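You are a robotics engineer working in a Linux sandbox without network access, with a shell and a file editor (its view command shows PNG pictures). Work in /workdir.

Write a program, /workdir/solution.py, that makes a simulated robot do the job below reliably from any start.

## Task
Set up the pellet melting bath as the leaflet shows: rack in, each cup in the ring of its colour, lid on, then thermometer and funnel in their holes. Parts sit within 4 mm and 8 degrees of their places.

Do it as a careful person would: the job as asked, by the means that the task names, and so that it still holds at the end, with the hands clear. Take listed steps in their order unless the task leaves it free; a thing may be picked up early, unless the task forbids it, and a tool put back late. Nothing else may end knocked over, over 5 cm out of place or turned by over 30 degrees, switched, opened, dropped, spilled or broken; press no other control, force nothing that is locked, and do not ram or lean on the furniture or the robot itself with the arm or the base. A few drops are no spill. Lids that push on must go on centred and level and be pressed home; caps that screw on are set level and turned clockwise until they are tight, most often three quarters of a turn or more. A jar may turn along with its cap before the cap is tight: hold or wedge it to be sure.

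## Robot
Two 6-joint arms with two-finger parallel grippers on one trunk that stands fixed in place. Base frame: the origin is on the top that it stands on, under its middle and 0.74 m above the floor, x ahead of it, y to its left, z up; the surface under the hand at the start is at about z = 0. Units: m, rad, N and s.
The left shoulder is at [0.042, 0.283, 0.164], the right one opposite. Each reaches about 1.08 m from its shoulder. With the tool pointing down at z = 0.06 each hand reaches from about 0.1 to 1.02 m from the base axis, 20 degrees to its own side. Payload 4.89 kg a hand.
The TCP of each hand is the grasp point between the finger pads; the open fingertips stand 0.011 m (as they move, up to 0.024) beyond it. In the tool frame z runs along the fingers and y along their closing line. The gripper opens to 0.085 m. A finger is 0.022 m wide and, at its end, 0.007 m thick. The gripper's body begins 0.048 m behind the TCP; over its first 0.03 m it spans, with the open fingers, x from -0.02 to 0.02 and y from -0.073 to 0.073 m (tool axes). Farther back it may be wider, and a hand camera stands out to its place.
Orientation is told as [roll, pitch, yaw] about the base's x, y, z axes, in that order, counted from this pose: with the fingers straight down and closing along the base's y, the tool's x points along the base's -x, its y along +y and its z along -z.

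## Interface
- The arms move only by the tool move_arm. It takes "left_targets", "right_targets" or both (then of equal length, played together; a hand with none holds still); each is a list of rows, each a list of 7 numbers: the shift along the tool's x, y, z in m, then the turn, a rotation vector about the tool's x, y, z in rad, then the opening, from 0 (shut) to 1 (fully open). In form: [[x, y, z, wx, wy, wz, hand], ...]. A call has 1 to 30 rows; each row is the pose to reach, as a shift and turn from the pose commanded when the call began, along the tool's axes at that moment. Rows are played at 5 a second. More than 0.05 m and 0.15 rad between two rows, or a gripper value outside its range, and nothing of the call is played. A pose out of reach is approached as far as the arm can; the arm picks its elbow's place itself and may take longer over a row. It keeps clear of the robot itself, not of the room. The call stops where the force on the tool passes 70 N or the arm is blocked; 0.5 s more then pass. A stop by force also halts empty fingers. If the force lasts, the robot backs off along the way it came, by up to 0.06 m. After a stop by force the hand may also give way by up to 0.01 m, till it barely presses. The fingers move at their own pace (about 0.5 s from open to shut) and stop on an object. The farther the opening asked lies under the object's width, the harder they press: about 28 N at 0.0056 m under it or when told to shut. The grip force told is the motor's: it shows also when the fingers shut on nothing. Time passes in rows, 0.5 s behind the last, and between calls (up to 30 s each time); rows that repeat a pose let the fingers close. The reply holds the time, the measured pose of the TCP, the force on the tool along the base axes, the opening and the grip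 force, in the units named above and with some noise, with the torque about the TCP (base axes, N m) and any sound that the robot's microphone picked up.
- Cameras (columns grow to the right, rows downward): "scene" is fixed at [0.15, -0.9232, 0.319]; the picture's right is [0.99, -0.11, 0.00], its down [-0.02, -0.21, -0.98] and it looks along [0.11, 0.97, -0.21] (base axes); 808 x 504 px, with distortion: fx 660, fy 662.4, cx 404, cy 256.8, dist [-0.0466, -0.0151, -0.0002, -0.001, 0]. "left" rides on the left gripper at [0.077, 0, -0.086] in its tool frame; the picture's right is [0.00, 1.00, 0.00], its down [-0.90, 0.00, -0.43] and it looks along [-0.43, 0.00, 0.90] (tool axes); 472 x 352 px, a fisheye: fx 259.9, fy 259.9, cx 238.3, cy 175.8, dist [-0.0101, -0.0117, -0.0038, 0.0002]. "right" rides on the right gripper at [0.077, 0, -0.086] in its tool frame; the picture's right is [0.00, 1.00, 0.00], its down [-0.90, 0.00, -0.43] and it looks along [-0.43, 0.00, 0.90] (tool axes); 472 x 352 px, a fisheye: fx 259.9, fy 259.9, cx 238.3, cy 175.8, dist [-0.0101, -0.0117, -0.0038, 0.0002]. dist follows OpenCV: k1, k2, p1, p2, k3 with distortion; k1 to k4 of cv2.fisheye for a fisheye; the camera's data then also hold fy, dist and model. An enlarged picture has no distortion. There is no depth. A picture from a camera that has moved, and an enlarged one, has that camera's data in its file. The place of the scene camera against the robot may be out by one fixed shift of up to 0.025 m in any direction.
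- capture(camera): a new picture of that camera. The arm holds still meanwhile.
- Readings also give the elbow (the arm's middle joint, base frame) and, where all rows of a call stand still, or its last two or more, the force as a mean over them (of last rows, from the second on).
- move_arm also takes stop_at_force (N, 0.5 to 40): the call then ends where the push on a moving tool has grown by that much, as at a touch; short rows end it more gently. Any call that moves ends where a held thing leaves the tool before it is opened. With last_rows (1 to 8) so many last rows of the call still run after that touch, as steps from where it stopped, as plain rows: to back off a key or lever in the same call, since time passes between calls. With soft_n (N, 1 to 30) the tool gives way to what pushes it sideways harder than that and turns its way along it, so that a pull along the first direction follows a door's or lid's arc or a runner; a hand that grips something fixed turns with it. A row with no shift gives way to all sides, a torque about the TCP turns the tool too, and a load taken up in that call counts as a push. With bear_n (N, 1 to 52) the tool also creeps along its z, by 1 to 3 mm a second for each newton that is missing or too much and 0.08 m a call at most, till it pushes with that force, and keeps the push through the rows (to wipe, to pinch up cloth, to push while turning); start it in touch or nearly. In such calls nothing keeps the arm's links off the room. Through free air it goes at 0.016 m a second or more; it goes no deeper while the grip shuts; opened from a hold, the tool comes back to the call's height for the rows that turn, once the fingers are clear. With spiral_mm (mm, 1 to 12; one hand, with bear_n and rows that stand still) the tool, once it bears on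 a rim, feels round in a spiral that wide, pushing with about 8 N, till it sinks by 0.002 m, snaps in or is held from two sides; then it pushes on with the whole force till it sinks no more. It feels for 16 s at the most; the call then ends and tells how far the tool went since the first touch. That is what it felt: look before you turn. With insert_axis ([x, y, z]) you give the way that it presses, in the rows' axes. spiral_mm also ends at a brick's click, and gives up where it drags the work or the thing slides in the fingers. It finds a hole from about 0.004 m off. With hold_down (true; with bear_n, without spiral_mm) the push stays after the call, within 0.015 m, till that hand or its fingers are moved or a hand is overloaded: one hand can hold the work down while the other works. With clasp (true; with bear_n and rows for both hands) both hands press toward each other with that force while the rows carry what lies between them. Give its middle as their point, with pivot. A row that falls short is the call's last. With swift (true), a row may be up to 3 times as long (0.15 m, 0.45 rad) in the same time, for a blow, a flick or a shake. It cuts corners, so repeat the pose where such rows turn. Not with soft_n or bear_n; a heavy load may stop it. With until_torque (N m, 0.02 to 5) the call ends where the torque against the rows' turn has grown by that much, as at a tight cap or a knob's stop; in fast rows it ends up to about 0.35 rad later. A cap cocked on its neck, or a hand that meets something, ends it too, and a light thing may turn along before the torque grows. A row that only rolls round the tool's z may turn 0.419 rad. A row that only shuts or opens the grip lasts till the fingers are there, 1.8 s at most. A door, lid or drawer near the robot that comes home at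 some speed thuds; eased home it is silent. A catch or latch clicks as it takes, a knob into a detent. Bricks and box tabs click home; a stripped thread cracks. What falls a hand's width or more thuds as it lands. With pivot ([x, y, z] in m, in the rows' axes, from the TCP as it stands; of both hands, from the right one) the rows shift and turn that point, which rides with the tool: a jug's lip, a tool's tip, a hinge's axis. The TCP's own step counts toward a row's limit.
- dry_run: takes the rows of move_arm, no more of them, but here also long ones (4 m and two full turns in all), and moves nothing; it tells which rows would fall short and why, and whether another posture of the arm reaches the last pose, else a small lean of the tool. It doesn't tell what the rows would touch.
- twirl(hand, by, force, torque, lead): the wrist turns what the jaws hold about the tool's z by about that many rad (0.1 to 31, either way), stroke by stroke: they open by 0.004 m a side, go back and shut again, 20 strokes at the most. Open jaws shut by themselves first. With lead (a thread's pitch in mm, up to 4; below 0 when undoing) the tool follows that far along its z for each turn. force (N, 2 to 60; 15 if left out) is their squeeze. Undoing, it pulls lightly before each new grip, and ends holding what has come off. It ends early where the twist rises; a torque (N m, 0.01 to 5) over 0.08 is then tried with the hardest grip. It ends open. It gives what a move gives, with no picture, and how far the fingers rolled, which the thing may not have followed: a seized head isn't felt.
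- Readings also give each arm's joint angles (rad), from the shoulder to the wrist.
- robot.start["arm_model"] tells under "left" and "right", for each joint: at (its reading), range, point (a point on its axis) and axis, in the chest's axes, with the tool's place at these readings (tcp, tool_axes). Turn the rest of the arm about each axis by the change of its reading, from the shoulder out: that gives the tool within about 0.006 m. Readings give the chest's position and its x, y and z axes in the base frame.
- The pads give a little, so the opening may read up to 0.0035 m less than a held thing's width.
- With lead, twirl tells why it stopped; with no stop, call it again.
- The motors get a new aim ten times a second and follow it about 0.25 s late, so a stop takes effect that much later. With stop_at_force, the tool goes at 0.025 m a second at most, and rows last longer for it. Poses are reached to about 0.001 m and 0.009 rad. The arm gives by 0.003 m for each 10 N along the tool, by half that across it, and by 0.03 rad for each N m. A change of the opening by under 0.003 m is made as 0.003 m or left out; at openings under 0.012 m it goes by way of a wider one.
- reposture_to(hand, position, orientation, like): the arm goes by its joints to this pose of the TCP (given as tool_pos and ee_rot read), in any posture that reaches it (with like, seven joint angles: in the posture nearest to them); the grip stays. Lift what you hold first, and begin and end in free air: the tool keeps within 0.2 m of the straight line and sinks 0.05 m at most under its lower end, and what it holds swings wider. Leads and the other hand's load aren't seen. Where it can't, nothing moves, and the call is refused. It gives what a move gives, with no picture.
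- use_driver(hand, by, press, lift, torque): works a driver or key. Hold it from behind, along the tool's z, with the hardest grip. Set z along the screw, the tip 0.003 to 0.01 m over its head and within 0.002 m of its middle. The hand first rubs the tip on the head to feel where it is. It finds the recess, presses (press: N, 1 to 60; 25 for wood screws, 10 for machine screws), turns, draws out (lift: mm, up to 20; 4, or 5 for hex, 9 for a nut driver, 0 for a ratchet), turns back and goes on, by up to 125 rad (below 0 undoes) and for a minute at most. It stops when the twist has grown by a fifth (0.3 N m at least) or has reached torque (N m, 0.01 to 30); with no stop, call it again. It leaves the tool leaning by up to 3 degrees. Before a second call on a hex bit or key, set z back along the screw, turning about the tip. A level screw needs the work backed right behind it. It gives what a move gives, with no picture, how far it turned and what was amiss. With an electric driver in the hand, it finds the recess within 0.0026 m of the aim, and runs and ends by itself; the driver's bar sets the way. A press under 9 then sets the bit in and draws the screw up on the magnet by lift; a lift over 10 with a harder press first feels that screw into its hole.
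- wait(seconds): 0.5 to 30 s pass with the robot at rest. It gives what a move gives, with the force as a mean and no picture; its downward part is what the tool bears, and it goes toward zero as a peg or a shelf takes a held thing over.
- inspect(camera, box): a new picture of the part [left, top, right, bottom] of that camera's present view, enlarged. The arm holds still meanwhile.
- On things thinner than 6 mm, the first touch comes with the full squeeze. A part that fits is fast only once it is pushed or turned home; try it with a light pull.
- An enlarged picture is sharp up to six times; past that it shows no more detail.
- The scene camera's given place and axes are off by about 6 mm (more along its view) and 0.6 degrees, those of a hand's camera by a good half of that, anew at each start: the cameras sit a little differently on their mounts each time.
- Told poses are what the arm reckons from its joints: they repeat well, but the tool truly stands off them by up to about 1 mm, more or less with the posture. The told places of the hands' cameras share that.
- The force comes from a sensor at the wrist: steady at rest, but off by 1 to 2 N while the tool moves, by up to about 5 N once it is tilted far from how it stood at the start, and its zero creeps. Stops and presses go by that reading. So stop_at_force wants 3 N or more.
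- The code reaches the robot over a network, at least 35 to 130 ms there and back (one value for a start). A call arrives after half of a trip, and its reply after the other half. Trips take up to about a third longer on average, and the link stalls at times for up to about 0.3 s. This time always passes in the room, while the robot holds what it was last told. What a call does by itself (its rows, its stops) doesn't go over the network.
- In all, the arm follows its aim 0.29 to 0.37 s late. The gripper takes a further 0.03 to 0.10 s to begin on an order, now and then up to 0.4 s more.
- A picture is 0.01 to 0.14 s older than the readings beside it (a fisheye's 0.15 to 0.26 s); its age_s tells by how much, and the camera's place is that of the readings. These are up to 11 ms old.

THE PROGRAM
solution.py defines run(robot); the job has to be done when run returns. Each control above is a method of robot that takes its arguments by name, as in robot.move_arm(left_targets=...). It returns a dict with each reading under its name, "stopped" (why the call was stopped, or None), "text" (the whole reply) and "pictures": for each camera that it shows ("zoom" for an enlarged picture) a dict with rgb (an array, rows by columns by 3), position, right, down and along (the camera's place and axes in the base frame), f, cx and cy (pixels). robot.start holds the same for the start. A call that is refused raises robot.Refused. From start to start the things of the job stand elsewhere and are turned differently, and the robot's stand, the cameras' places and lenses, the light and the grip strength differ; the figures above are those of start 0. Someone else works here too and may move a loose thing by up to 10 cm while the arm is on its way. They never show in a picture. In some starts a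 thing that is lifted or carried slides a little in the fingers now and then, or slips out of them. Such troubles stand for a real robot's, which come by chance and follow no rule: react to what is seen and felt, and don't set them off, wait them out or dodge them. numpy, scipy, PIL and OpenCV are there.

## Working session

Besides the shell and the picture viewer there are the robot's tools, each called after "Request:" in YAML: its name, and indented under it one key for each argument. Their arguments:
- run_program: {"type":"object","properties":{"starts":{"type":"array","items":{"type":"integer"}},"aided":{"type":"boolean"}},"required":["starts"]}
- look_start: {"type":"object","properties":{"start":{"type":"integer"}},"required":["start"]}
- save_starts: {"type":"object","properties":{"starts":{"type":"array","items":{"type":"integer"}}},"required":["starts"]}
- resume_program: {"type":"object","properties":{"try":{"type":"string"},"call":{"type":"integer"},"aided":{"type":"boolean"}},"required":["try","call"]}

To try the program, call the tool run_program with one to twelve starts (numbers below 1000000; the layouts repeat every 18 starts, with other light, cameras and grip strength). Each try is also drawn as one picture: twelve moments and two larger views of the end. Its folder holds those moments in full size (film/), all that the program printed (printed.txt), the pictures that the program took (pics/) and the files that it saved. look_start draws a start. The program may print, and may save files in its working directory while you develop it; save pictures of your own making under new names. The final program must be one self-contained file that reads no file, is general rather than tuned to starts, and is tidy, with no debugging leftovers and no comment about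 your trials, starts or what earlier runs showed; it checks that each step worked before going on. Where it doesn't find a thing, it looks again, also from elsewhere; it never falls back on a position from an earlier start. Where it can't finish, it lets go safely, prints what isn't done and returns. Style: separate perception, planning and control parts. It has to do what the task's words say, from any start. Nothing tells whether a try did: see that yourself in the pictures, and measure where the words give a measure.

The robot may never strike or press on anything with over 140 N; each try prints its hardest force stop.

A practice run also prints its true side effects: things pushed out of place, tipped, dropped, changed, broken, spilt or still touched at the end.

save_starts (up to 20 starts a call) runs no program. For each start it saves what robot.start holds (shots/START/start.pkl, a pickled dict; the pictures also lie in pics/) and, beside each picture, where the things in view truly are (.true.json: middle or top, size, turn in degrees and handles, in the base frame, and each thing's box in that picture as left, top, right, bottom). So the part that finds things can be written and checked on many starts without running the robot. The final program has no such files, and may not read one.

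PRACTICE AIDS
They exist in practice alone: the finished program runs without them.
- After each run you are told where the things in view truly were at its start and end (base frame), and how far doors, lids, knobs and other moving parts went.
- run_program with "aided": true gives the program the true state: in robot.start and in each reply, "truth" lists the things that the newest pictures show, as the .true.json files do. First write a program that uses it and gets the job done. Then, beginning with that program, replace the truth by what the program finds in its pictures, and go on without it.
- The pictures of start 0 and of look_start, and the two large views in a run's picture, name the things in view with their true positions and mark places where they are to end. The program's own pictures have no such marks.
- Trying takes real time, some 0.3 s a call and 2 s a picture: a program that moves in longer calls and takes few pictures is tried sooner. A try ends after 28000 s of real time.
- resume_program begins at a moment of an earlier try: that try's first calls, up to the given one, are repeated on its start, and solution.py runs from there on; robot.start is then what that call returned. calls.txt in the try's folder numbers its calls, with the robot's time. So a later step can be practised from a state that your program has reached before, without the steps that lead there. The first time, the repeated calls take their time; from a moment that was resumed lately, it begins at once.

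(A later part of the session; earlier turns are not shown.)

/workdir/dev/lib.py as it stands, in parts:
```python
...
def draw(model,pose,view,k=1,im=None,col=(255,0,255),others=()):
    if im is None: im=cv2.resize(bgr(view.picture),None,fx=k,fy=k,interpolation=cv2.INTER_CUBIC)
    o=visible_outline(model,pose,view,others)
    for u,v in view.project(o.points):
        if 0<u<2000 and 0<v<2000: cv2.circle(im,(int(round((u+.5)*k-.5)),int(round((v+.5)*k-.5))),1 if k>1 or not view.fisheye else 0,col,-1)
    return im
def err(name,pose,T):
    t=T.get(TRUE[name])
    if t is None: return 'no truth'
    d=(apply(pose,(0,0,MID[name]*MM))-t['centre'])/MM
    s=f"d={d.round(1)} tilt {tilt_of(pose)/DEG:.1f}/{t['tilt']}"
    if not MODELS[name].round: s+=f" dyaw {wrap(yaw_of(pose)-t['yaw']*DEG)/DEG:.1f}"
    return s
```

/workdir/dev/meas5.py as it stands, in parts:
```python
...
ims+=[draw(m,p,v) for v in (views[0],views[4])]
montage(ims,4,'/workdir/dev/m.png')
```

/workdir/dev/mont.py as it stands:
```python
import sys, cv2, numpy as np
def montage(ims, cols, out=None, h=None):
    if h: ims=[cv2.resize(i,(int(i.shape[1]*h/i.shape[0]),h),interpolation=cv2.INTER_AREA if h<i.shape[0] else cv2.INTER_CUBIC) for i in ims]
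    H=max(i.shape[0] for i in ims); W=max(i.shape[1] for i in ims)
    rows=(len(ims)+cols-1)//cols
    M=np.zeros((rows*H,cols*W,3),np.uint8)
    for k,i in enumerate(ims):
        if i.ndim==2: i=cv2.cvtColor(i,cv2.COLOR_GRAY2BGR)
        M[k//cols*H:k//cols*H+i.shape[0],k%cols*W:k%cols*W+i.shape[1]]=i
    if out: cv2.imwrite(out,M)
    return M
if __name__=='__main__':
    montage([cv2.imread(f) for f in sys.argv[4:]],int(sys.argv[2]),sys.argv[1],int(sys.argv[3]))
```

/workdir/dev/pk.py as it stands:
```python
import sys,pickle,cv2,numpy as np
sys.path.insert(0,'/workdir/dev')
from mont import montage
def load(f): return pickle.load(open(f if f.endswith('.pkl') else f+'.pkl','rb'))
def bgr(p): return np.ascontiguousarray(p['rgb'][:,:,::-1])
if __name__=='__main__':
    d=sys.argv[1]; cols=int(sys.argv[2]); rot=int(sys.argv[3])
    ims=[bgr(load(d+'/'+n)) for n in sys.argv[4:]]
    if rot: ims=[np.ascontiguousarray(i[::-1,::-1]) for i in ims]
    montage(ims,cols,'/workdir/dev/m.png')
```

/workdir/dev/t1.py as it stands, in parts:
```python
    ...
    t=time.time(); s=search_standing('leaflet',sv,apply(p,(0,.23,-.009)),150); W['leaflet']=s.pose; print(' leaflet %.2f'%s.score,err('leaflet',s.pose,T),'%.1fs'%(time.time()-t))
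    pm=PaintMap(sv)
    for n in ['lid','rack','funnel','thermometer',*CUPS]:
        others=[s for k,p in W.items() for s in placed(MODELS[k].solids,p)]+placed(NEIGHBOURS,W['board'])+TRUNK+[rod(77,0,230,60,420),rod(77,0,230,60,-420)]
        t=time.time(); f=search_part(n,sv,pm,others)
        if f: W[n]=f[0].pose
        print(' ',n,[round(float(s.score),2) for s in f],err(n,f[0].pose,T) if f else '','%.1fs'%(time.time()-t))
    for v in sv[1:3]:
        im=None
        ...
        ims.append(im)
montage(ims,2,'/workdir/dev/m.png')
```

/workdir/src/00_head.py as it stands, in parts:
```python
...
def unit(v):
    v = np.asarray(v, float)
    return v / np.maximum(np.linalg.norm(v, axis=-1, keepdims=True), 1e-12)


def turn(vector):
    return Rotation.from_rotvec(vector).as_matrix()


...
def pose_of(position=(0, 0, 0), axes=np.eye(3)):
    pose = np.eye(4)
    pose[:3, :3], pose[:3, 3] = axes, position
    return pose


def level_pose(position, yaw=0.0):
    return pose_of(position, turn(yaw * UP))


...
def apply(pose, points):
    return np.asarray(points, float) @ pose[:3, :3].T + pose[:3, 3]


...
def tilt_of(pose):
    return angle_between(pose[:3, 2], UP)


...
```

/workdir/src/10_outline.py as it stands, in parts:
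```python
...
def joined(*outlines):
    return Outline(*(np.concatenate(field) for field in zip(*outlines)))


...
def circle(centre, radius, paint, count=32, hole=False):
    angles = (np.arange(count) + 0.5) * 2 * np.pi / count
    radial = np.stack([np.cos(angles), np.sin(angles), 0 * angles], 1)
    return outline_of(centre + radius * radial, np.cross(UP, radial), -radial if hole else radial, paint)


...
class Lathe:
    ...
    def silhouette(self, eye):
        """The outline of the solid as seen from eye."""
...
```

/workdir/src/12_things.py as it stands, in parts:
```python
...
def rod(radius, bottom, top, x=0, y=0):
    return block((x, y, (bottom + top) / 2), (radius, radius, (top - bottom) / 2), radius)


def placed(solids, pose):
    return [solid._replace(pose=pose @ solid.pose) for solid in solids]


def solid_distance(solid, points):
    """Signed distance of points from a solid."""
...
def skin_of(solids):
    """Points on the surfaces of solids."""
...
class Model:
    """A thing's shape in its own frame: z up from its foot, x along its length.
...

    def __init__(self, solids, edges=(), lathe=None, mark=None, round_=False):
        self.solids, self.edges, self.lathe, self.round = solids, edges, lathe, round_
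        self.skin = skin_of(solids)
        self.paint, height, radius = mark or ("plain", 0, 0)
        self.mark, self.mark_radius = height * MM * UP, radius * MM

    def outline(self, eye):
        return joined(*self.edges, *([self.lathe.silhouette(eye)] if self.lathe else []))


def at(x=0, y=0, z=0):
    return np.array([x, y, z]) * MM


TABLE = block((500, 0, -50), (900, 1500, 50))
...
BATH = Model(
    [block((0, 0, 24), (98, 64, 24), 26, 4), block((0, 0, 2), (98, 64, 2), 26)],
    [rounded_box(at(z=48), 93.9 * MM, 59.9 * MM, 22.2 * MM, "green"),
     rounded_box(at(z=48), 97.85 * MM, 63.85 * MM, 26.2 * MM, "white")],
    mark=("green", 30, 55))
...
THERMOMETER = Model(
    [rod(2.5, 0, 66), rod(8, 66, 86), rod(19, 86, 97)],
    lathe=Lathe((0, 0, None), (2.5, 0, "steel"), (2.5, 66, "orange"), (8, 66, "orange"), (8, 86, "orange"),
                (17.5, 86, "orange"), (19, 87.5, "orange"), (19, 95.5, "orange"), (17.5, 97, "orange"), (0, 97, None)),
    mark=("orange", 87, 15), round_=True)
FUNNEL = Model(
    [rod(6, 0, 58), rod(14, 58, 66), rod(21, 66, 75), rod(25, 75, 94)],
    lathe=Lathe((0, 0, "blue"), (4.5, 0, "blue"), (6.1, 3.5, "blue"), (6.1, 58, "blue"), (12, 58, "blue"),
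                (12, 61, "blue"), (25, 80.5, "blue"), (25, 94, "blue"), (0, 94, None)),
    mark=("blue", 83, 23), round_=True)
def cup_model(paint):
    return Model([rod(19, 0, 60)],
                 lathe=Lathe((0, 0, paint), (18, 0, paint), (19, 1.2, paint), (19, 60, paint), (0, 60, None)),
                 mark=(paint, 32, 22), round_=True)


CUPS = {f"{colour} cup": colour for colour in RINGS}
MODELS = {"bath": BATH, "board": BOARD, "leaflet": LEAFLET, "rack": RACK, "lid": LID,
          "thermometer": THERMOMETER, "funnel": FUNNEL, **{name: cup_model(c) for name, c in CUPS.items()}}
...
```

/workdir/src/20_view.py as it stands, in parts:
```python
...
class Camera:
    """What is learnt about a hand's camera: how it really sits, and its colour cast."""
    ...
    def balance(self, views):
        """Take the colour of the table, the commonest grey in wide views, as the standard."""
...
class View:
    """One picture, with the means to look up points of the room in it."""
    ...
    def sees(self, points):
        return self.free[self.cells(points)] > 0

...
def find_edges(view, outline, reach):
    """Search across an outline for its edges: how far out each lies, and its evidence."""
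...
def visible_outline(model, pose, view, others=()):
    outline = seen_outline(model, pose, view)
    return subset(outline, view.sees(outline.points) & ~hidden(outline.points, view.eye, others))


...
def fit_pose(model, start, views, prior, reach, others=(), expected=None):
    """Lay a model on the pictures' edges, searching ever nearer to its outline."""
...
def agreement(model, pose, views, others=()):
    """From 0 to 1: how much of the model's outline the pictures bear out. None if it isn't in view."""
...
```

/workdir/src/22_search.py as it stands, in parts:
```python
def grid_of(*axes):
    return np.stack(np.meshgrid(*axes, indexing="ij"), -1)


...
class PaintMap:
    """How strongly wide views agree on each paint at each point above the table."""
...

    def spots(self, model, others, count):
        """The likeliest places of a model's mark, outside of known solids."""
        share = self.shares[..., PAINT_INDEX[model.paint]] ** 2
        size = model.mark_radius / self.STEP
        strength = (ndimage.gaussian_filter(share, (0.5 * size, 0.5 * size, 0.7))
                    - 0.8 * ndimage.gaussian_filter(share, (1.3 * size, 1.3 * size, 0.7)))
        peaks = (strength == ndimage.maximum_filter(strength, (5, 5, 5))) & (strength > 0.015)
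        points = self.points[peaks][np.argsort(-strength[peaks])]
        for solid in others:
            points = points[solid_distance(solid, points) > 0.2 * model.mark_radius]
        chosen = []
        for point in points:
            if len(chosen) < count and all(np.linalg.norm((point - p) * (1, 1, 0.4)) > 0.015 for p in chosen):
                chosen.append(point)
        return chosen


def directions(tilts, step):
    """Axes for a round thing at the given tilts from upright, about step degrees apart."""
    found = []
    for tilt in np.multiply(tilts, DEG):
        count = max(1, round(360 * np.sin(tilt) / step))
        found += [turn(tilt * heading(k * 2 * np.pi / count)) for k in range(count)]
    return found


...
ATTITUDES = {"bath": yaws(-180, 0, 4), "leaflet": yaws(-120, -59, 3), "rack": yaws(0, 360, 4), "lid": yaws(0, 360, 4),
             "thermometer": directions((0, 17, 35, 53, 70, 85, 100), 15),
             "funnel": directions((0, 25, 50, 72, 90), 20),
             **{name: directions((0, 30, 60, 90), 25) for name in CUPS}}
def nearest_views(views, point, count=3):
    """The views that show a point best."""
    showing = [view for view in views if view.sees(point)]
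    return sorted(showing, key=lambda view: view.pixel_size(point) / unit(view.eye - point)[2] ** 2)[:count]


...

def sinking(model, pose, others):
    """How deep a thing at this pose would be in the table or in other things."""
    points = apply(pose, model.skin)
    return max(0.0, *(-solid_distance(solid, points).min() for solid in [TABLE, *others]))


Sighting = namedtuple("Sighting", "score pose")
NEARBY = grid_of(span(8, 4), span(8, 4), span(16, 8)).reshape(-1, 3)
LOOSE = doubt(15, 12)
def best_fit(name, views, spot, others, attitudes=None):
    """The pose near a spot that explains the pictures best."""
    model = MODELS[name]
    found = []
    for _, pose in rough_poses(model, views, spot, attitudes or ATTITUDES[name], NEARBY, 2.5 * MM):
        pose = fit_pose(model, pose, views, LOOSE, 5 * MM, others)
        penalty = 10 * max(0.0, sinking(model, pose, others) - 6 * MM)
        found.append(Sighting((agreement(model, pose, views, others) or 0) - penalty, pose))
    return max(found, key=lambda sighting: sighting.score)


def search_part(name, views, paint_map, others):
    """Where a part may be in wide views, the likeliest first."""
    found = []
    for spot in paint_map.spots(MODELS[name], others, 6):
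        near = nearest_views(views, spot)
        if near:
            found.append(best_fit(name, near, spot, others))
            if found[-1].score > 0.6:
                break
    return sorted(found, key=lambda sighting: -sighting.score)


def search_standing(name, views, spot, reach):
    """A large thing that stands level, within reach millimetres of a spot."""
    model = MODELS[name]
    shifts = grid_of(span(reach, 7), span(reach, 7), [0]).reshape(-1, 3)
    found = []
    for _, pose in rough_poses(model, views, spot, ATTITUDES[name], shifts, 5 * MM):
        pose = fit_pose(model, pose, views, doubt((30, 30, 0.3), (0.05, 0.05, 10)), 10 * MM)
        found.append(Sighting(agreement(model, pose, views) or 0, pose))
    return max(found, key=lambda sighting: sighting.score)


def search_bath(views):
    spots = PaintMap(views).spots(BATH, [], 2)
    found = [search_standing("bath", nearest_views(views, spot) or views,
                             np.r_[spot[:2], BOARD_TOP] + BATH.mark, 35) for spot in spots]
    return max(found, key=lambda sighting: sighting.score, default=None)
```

View /workdir/dev/m.png

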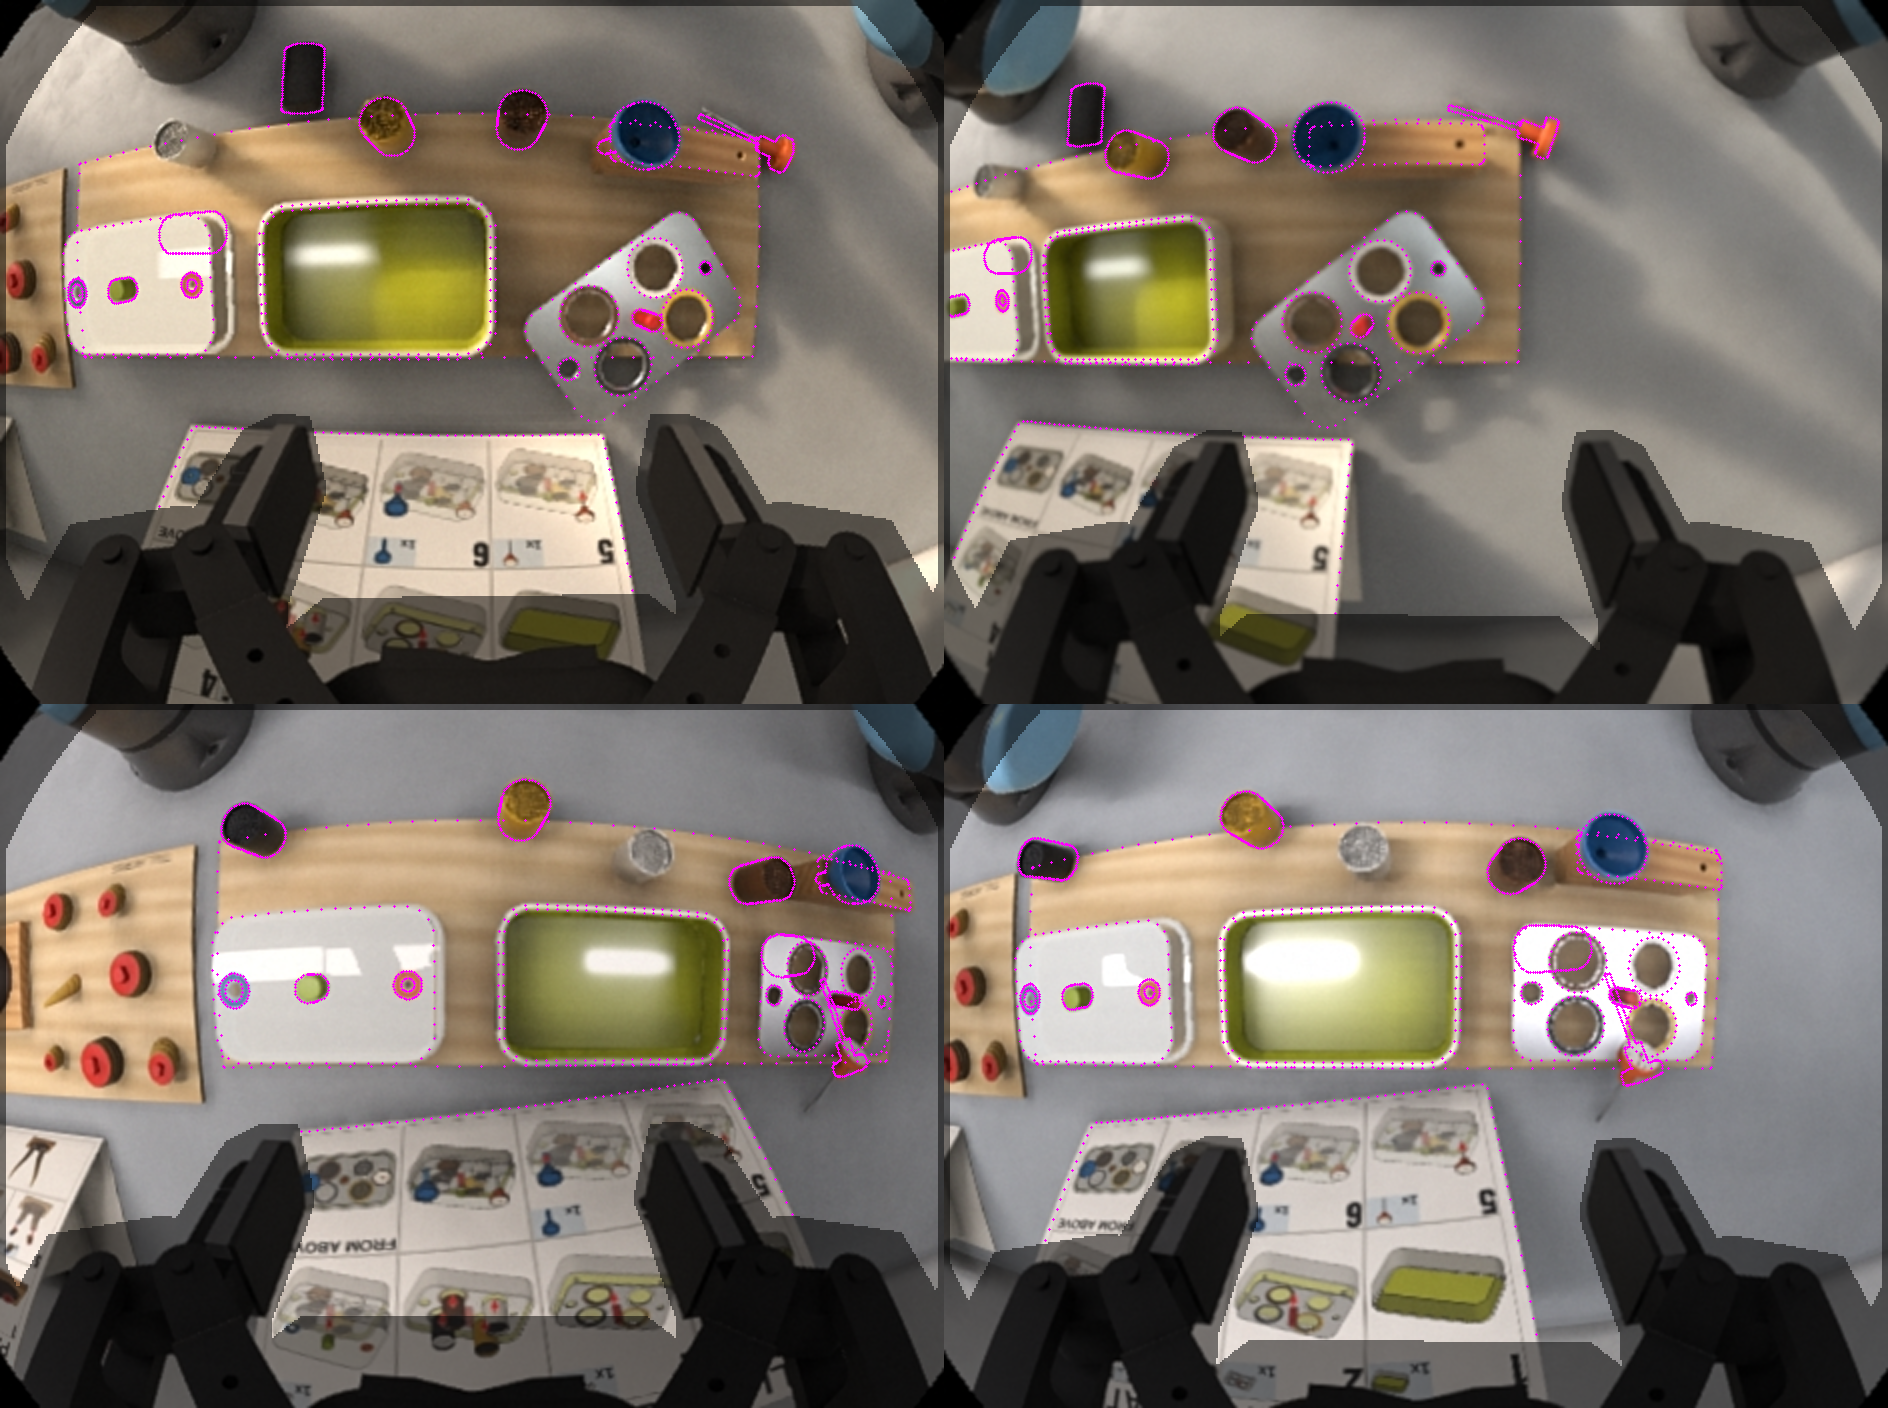

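```bash
cd /workdir; python3 - <<'E'
s=open('src/22_search.py').read()
a=s.index('def directions')
s=s[:a]+'''def cup_spots(views, others, count=10):
    """Where wide views show a circle as wide and as high as a standing cup's rim, the clearest first."""
    step = 1.5 * MM
    points = grid_of(np.arange(0.04, 0.66, step), np.arange(-0.72, 0.56, step), [0.066])[:, :, 0]
    total, weights = 0, 0.15
    for view in views:
        colours = view.colours(points)
        dx, dy = (cv2.Sobel(colours, -1, *order) / (0.25 + colours.mean(2, keepdims=True)) for order in ((0, 1), (1, 0)))
        bearing = np.stack([(dx * dx - dy * dy).sum(2), 2 * (dx * dy).sum(2)]) / ((dx * dx + dy * dy).sum(2) + 0.4)
        weight = view.sees(points) * unit(view.eye - points)[..., 2] ** 4
        total, weights = total + weight * bearing, weights + weight
    x, y = np.mgrid[-16:17, -16:17] * step
    ring, angle = np.exp(-0.5 * ((np.hypot(x, y) - 18.5 * MM) / step) ** 2), 2 * np.arctan2(y, x)
    strength = sum(cv2.filter2D(layer / weights, -1, ring * wave(angle) / ring.sum())
                   for layer, wave in zip(total, (np.cos, np.sin)))
    peaks = (strength == ndimage.maximum_filter(strength, 17)) & (strength > 0.12)
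    spots = points[peaks][np.argsort(-strength[peaks])] - 25 * MM * UP
    for solid in others:
        spots = spots[solid_distance(solid, spots) > 12 * MM]
    return list(spots[:count])


'''+s[a:]
a=s.index('def sinking'); b=s.index('Sighting = ')
s=s[:a]+'''def overlap(model, pose, others):
    """How deep a thing at this pose would be in the table or in other things."""
    points, own = apply(pose, model.skin), placed(model.solids, pose)
    depth = 0.0
    for solid in [TABLE, *others]:
        distances = solid_distance(solid, points)
        depth = max(depth, -distances.min())
        if solid is not TABLE and distances.min() < 4 * MM:
            theirs = skin_of([solid])
            depth = max(depth, *(-solid_distance(mine, theirs).min() for mine in own))
    return depth


'''+s[b:]
s=s.replace("penalty = 10 * max(0.0, sinking(model, pose, others) - 6 * MM)","penalty = 30 * max(0.0, overlap(model, pose, others) - 5 * MM)")
a=s.index('def search_part'); b=s.index('def search_standing')
s=s[:a]+'''def search_part(name, views, paint_map, rims, others):
    """Where a part may be in wide views, the likeliest first."""
    trials = [(spot, ATTITUDES[name]) for spot in paint_map.spots(MODELS[name], others, 6)]
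    if name in CUPS:
        trials = [(spot, [np.eye(3)]) for spot in rims if paint_map.share(CUPS[name], spot) > 0.2] + trials
    found = []
    for spot, attitudes in trials:
        near = nearest_views(views, spot)
        if near and all(np.linalg.norm(apply(s.pose, MODELS[name].mark) - spot) > 0.02 or s.score < 0.4 for s in found):
            found.append(best_fit(name, near, spot, others, attitudes))
            if found[-1].score > 0.6:
                break
    return sorted(found, key=lambda sighting: -sighting.score)


'''+s[b:]
s=s.replace('''    def spots(self, model''','''    def share(self, paint, point):
        near = np.linalg.norm(self.points - point, axis=-1) < 15 * MM
        return float(self.shares[near][:, PAINT_INDEX[paint]].mean()) if near.any() else 0.0

    def spots(self, model''')
s=s.replace("+ BATH.mark, 35)","+ BATH.mark, 63)")
open('src/22_search.py','w').write(s)

s=open('src/12_things.py').read()
s=s.replace('''    def __init__(self, solids, edges=(), lathe=None, mark=None, round_=False):
        self.solids, self.edges, self.lathe, self.round = solids, edges, lathe, round_
''','''    def __init__(self, solids, edges=(), lathe=None, mark=None, round_=False):
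        self.solids, self.edges, self.lathe, self.round = solids, edges, lathe, round_
''')
s=s.replace('''        return joined(*self.edges, *([self.lathe.silhouette(eye)] if self.lathe else []))
''','''        """Its edges as seen from eye. The fixed ones lie on faces that look up."""
        facing = [edge for edge in self.edges if not self.round or unit(eye - edge.points[0])[2] > 0.3]
        return joined(*facing, *([self.lathe.silhouette(eye)] if self.lathe else []))
''')
s=s.replace('''    [rod(2.5, 0, 66), rod(8, 66, 86), rod(19, 86, 97)],
    lathe=Lathe''','''    [rod(2.5, 0, 66), rod(8, 66, 86), rod(19, 86, 97)],
    [circle(at(z=97), 17.3 * MM, "orange", 24, hole=True)],
    lathe=Lathe''')
s=s.replace('''    [rod(6, 0, 58), rod(14, 58, 66), rod(21, 66, 75), rod(25, 75, 94)],
    lathe''','''    [rod(6, 0, 58), rod(14, 58, 66), rod(21, 66, 75), rod(25, 75, 94)],
    [circle(at(z=94), 23.6 * MM, "plain", 28, hole=True)],
    lathe''')
s=s.replace('''    return Model([rod(19, 0, 60)],
''','''    return Model([rod(19, 0, 60)], [circle(at(z=60), 17.4 * MM, "plain", 20, hole=True)],
''')
open('src/12_things.py','w').write(s)
s=open('dev/t1.py').read()
s=s.replace("pm=PaintMap(sv)","pm=PaintMap(sv); t=time.time(); rims=cup_spots(sv,[]); print(' rims',np.array(rims)[:,:2].round(3).tolist(),'%.1fs'%(time.time()-t))").replace("search_part(n,sv,pm,others)","search_part(n,sv,pm,[r for r in rims if min(solid_distance(o,r) for o in others)>.012],others)")
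s=s.replace("    for v in sv[1:3]:","""    tz=[V(f'TZ_L{i}') for i in range(2)]; others=[s for k,p in W.items() if k!='thermometer' for s in placed(MODELS[k].solids,p)]
    t=time.time(); s=best_fit('thermometer',tz,apply(W['thermometer'],THERMOMETER.mark),others); print('  close %.2f'%s.score,err('thermometer',s.pose,T),'%.1fs'%(time.time()-t))
    ims+=[draw(THERMOMETER,s.pose,v,others=others) for v in tz]
    for v in []:""").replace("montage(ims,2","montage(ims,4")
open('dev/t1.py','w').write(s)
E
python3 dev/t1.py runs/007_start7 runs/007_start11 | grep -v cal
cat > dev/meas6.py <<'E'
exec(open('/workdir/dev/lib.py').read())
D='/workdir/runs/006_start3/'
c=Camera(); c.mount=pose_of((-2.76e-3,2.86e-3,-.9e-3),turn(np.array([.24,-.12,-.03])*DEG)); c.balance([View(load(D+'R0'),c,.085)])
vs=[View(load(D+n),c,.085) for n in('Rcup0','Rcup4')]
m=MODELS['yellow cup']; p=fit_pose(m,level_pose((.211,-.097,.009)),vs,LOOSE,3*MM); print(p[:3,3]/MM,tilt_of(p)/DEG,agreement(m,p,vs))
o=visible_outline(m,p,vs[0]); off,ev=find_edges(vs[0],o,1*MM); print((off[o.paint==PAINT_INDEX['plain']]/MM), np.median(off[o.paint!=PAINT_INDEX['plain']]/MM))
E
python3 dev/meas6.py
```

```text
runs/007_start7/ [121.59 115.04 106.51] [117.45 114.29 109.31] bath 0.48 d=[-1.3 -0.7  0.3] tilt 0.0/0 dyaw -0.6 1.6s
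 board [-1.69 -1.76 -0.41] 0.4648687676875284
 leaflet 0.79 d=[-0.5 -1.6  1.5] tilt 0.0/0 dyaw -0.3 2.5s
 rims [[0.214, -0.086], [0.217, -0.195], [0.324, -0.647], [0.336, 0.033], [0.213, -0.389], [0.408, -0.696], [0.375, 0.061], [0.534, -0.39], [0.535, -0.335], [0.307, -0.132]] 0.5s
  lid [0.51, -0.11, -0.18, -0.21, -0.26, -0.46] d=[-2.1 -0.6  0.3] tilt 0.5/0 dyaw -0.3 6.5s
  rack [0.68] d=[-0.7 -1.5  1.2] tilt 0.7/0 dyaw 0.0 1.1s
  funnel [0.39, 0.22, 0.15, 0.13, -0.52, -0.82] d=[-7.1 -3.8 -3. ] tilt 9.5/0 3.2s
  thermometer [0.57, 0.34, 0.31, 0.28, 0.25, 0.21] d=[-1.2 -1.1  0.7] tilt 85.4/85 4.4s
  yellow cup [0.64] d=[-0.2 -0.9  1. ] tilt 0.9/0 0.2s
  black cup [0.65, 0.36] d=[-1.  -0.7 -0. ] tilt 93.0/90 0.6s
  white cup [0.54, 0.4, 0.38, 0.34, 0.29, 0.26, 0.25] d=[104.6 451.7  -1.5] tilt 88.2/0 2.9s
  brown cup [0.78] d=[-0.7 -0.7  0. ] tilt 1.2/0 0.2s
  close 0.69 d=[-0.   0.2  1.3] tilt 85.6/85 1.2s
runs/007_start11/ [145.78 144.12 145.3 ] [133.05 134.27 138.75] bath 0.59 d=[ 1.3 -2.4 -0.7] tilt 0.0/0 dyaw -0.0 1.9s
 board [-0.09 -1.12 -0.45] 0.44587818061061335
 leaflet 0.55 d=[ 0.5  0.1 -0.4] tilt 0.1/0 dyaw -0.0 2.1s
 rims [[0.205, -0.314], [0.246, 0.138], [0.201, -0.083], [0.252, -0.566], [0.324, -0.459], [0.322, 0.268], [0.238, 0.016], [0.408, -0.509], [0.304, -0.701], [0.373, 0.268]] 0.4s
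  lid [0.48, 0.13, -0.2, -0.2, -0.21, -0.64] d=[-0.6 -0.4  0.2] tilt 0.6/0 dyaw -0.0 5.9s
  rack [0.66] d=[-0.6 -0.8  1. ] tilt 0.7/0 dyaw 0.2 1.0s
  funnel [0.45, 0.3, 0.23, 0.14, -1.33] d=[-5.8 11.3  2.6] tilt 21.7/0 2.9s
  thermometer [0.33, 0.29, 0.22, 0.21, 0.12, -0.52] d=[-60.9   0.4   5.6] tilt 75.0/54 6.2s
  yellow cup [0.71] d=[ 0.1 -0.8  1. ] tilt 1.1/0 0.2s
  black cup [0.77] d=[-0.7 -0.2  0.3] tilt 1.7/0 0.2s
  white cup [0.46, 0.38, 0.37, 0.3, 0.28, 0.13, -0.14] d=[ 76.2 148.4  19.9] tilt 23.5/0 2.8s
  brown cup [0.74] d=[-0.4 -1.1  0.8] tilt 1.1/0 0.2s
  close 0.64 d=[-0.7 -0.3 -0.9] tilt 53.9/54 1.1s
[210.67 -96.39   9.15] 0.7104354316665814 0.6074989785994805
[-0.02 -0.05 -0.04 -0.08 -0.02 -0.01  0.02  0.11  0.12  0.16  0.14  0.13  0.1  -0.01 -0.01 -0.04 -0.1  -0.03  0.06  0.73] -0.10980565833323834
```

View /workdir/dev/m.png

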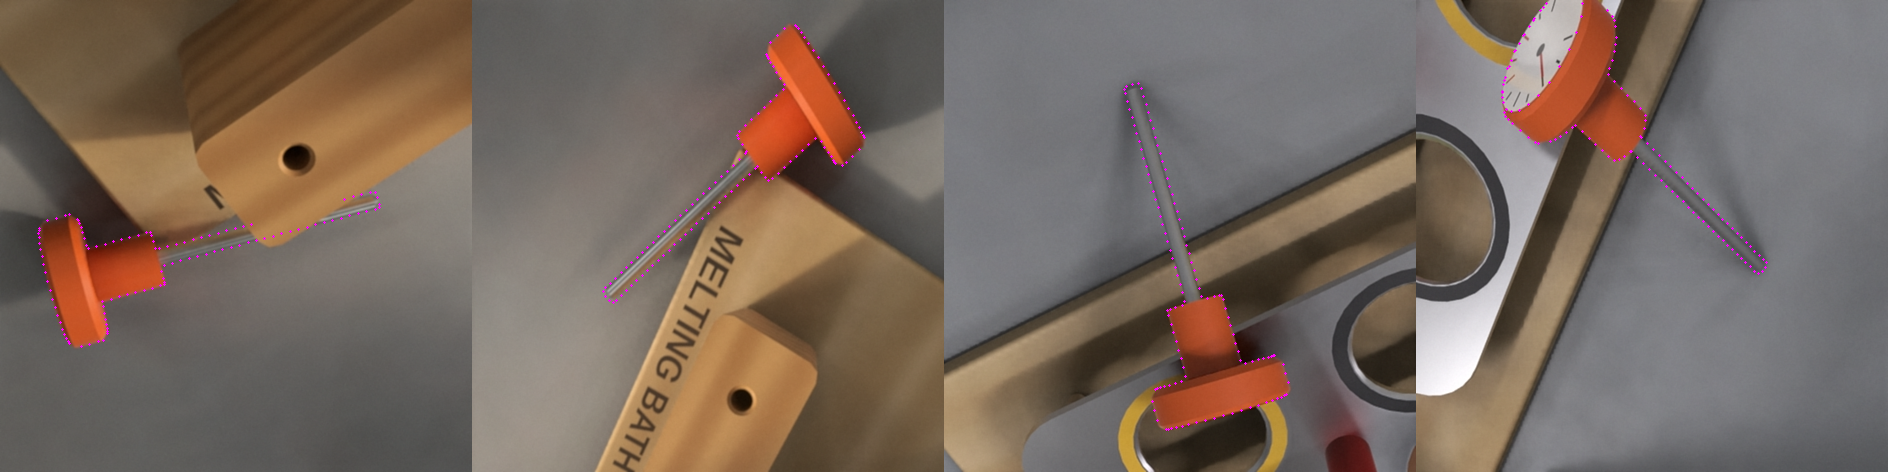

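```bash
cd /workdir && ls -la . src dev && wc -l src/* && cat src/00_head.py src/10_outline.py
```

```text
.:
total 40
drwxr-xr-x  8 agent agent 4096 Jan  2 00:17 .
drwxr-xr-x 22 root  root  4096 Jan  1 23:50 ..
drwxr-xr-x  2 agent agent 4096 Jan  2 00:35 dev
drwxr-xr-x  2 agent agent 4096 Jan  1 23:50 pics
drwxr-xr-x  9 agent agent 4096 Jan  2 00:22 runs
drwxr-xr-x 38 agent agent 4096 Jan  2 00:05 shots
-rw-r--r--  1 agent agent 5414 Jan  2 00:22 solution.py
drwxr-xr-x  2 agent agent 4096 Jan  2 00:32 src
drwxr-xr-x  3 agent agent 4096 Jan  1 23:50 start0

dev:
total 11660
drwxr-xr-x 2 agent agent    4096 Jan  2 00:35 .
drwxr-xr-x 8 agent agent    4096 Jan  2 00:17 ..
-rw-r--r-- 1 agent agent    2437 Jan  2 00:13 ba.py
-rw-r--r-- 1 agent agent    2926 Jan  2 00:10 base.py
-rw-r--r-- 1 agent agent     891 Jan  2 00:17 kin0.py
-rw-r--r-- 1 agent agent    1280 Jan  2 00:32 lib.py
-rw-r--r-- 1 agent agent  991472 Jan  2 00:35 m.png
-rw-r--r-- 1 agent agent 3772043 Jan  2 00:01 m0.png
-rw-r--r-- 1 agent agent 3551323 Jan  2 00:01 m1.png
-rw-r--r-- 1 agent agent 3551041 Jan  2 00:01 m2.png
-rw-r--r-- 1 agent agent    2073 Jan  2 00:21 meas2.py
-rw-r--r-- 1 agent agent    1284 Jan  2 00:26 meas3.py
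-rw-r--r-- 1 agent agent    2388 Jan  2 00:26 meas4.py
-rw-r--r-- 1 agent agent    1219 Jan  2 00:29 meas5.py
-rw-r--r-- 1 agent agent     550 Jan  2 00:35 meas6.py
-rw-r--r-- 1 agent agent    3843 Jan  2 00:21 measure.py
-rw-r--r-- 1 agent agent     685 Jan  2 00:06 mont.py
-rw-r--r-- 1 agent agent     483 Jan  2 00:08 pk.py
-rw-r--r-- 1 agent agent    2241 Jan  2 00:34 t1.py
-rw-r--r-- 1 agent agent     748 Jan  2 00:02 tab.py

src:
total 64
drwxr-xr-x 2 agent agent  4096 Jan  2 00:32 .
drwxr-xr-x 8 agent agent  4096 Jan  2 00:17 ..
-rw-r--r-- 1 agent agent  2573 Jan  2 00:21 00_head.py
-rw-r--r-- 1 agent agent  5112 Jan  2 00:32 10_outline.py
-rw-r--r-- 1 agent agent  6399 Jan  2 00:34 12_things.py
-rw-r--r-- 1 agent agent  5978 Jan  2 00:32 14_robot.py
-rw-r--r-- 1 agent agent 13376 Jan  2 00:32 20_view.py
-rw-r--r-- 1 agent agent  8428 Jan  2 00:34 22_search.py
   98 src/00_head.py
  109 src/10_outline.py
  131 src/12_things.py
  120 src/14_robot.py
  278 src/20_view.py
  176 src/22_search.py
  912 total
"""Set up the pellet melting bath: rack, four cups, lid, thermometer, funnel.

The file has five parts:
  models      the shapes of the things and of the robot
  perception  finds things in the hand cameras' pictures by fitting their outlines
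  planning    chooses grasps, viewpoints and paths that keep clear of everything
  control     moves the arms and carries out picks and placements
  job         the order of the steps, with a check after each of them

Poses are 4 x 4 matrices in the base frame; lengths are in metres.
"""
from collections import namedtuple
from itertools import product

import cv2
import numpy as np
from scipy import ndimage
from scipy.spatial.transform import Rotation

MM = 0.001
DEG = np.pi / 180
UP = np.array([0.0, 0.0, 1.0])
HANDS = ("left", "right")


def unit(v):
    v = np.asarray(v, float)
    return v / np.maximum(np.linalg.norm(v, axis=-1, keepdims=True), 1e-12)


def turn(vector):
    return Rotation.from_rotvec(vector).as_matrix()


def turn_vector(matrix):
    return Rotation.from_matrix(matrix).as_rotvec()


def pose_of(position=(0, 0, 0), axes=np.eye(3)):
    pose = np.eye(4)
    pose[:3, :3], pose[:3, 3] = axes, position
    return pose


def level_pose(position, yaw=0.0):
    return pose_of(position, turn(yaw * UP))


def inverse(pose):
    return pose_of(-pose[:3, :3].T @ pose[:3, 3], pose[:3, :3].T)


def apply(pose, points):
    return np.asarray(points, float) @ pose[:3, :3].T + pose[:3, 3]


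def shifted(pose, shift):
    return pose_of(pose[:3, 3] + shift, pose[:3, :3])


def turned(pose, vector, about):
    """The pose after a turn about a point."""
    rotation = turn(vector)
    return pose_of(about + rotation @ (pose[:3, 3] - about), rotation @ pose[:3, :3])


def swing(a, b):
    """Rotation vector of the shortest turn from direction a to direction b."""
    axis = np.cross(a, b)
    if np.linalg.norm(axis) < 1e-9:
        axis = np.cross(a, (0.6, 0.64, 0.48))
    return unit(axis) * angle_between(a, b)


def angle_between(a, b):
    return float(np.arctan2(np.linalg.norm(np.cross(a, b)), np.dot(a, b)))


def heading(angle):
    return np.array([np.cos(angle), np.sin(angle), 0.0])


def yaw_of(pose):
    return float(np.arctan2(pose[1, 0], pose[0, 0]))


def tilt_of(pose):
    return angle_between(pose[:3, 2], UP)


def wrap(angle):
    return (angle + np.pi) % (2 * np.pi) - np.pi


def tool_axes(roll, pitch, yaw):
    """The tool's axes for an orientation as the robot tells it."""
    return Rotation.from_euler("xyz", (roll, pitch, yaw)).as_matrix() @ np.diag([-1.0, 1.0, -1.0])


# ======================================================================================
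# Models
# ======================================================================================

# Hue (degrees), saturation and brightness (the table has 1) of each paint, each as the
# four corners of a trapezoid.
ANY = (-999, -998, 998, 999)
PAINTS = {
    "green": ((48, 56, 85, 100), (0.22, 0.42, 2, 3), (0.10, 0.2, 9, 10)),
    "red": ((-25, -15, 6, 12), (0.25, 0.48, 2, 3), (0.15, 0.3, 9, 10)),
    "orange": ((0, 7, 20, 25), (0.35, 0.58, 2, 3), (0.35, 0.65, 9, 10)),
    "blue": ((190, 200, 225, 240), (0.30, 0.55, 2, 3), (0.08, 0.2, 9, 10)),
    "yellow": ((30, 36, 50, 57), (0.50, 0.70, 2, 3), (0.20, 0.4, 9, 10)),
    "brown": ((2, 11, 27, 34), (0.22, 0.42, 2, 3), (0.08, 0.16, 0.8, 1.15)),
    "wood": ((18, 25, 42, 50), (0.15, 0.28, 0.7, 0.85), (0.30, 0.55, 9, 10)),
    "black": (ANY, (-2, -1, 0.3, 0.55), (-2, -1, 0.42, 0.7)),
    "white": (ANY, (-2, -1, 0.17, 0.32), (0.75, 1.25, 9, 10)),
    "steel": (ANY, ANY, ANY),
    "plain": (ANY, ANY, ANY),
}
PAINT_INDEX = {name: i for i, name in enumerate(PAINTS)}

# Points on edges, each with the edge's direction, its outer side and the paint inside it.
Outline = namedtuple("Outline", "points along outward paint")


def outline_of(points, along, outward, paint):
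    points = np.asarray(points, float)
    return Outline(points, np.broadcast_to(along, points.shape), np.broadcast_to(outward, points.shape),
                   np.full(len(points), PAINT_INDEX[paint]))


def joined(*outlines):
    return Outline(*(np.concatenate(field) for field in zip(*outlines)))


def subset(outline, keep):
    return Outline(*(field[keep] for field in outline))


def circle(centre, radius, paint, count=32, hole=False):
    angles = (np.arange(count) + 0.5) * 2 * np.pi / count
    radial = np.stack([np.cos(angles), np.sin(angles), 0 * angles], 1)
    return outline_of(centre + radius * radial, np.cross(UP, radial), -radial if hole else radial, paint)


def line(a, b, outward, paint, step):
    a, b = np.array(a, float), np.array(b, float)
    count = max(2, round(np.linalg.norm(b - a) / step))
    shares = (np.arange(count)[:, None] + 0.5) / count
    return outline_of(a + shares * (b - a), unit(b - a), outward, paint)


def rounded_box(centre, half_x, half_y, corner, paint, step=8 * MM):
    pieces = []
    arc = circle((0, 0, 0), corner, paint, 16)
    x, y = half_x - corner, half_y - corner
    pieces.append(arc._replace(points=arc.points + np.sign(arc.points) * (x, y, 0)))
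    for s in (-1, 1):
        pieces.append(line((-x, s * half_y, 0), (x, s * half_y, 0), (0, s, 0), paint, step))
        pieces.append(line((s * half_x, -y, 0), (s * half_x, y, 0), (s, 0, 0), paint, step))
    whole = joined(*pieces)
    return whole._replace(points=whole.points + centre)


class Lathe:
    """A solid of revolution about z, given as (radius, height, paint) from the bottom up.

    The paint is that of the face above the corner; None leaves that face's edges out.
    """

    def __init__(self, *profile):
        self.corners = np.array([p[:2] for p in profile], float) * MM
        self.paints = [p[2] for p in profile]
        steps = np.diff(self.corners, axis=0)
        self.normals = unit(np.stack([steps[:, 1], -steps[:, 0]], 1))

    def silhouette(self, eye):
        """The outline of the solid as seen from eye."""
        pieces = []
        reach, side = max(np.hypot(*eye[:2]), 1e-9), np.arctan2(eye[1], eye[0])
        for i, (n_r, n_z) in enumerate(self.normals):
            (r0, z0), (r1, z1), paint = self.corners[i], self.corners[i + 1], self.paints[i]
            if paint is None:
                continue
            cosine = (r0 - n_z * (eye[2] - z0) / n_r) / reach if abs(n_r) > 0.1 else 2
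            if abs(cosine) < 0.97 and abs(z1 - z0) > 2 * MM:
                for s in (-1, 1):
                    out = heading(side + s * np.arccos(cosine))
                    pieces.append(line(r0 * out + z0 * UP, r1 * out + z1 * UP, n_r * out + n_z * UP,
                                       paint, 2.5 * MM))
            m_r, m_z = self.normals[i - 1]
            if i > 0 and m_r * n_z - m_z * n_r > 0:
                ring = circle((0, 0, z0), r0, paint, int(np.clip(r0 / 0.4 / MM, 8, 48)))
                ahead, above = ring.outward @ eye - r0, eye[2] - z0
                edge = (m_r * ahead + m_z * above) * (n_r * ahead + n_z * above) < 0
                ring = ring._replace(outward=ring.outward * (m_r + n_r) + UP * (m_z + n_z))
                pieces.append(subset(ring, edge))
        whole = joined(*pieces)
        return subset(whole, ~self.blocks(whole.points + 0.7 * MM * unit(whole.outward), eye))

    def blocks(self, points, eye, start=-0.1):
        """Which of the sight lines through the points pass through the solid."""
        spans = np.arange(start, 0.1, 2.5 * MM)[:, None, None]
        samples = points + spans * unit(eye - points)
        radii = np.interp(samples[..., 2], self.corners[:, 1], self.corners[:, 0], 0, 0)
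        return (np.hypot(samples[..., 0], samples[..., 1]) < radii).any(0)
```

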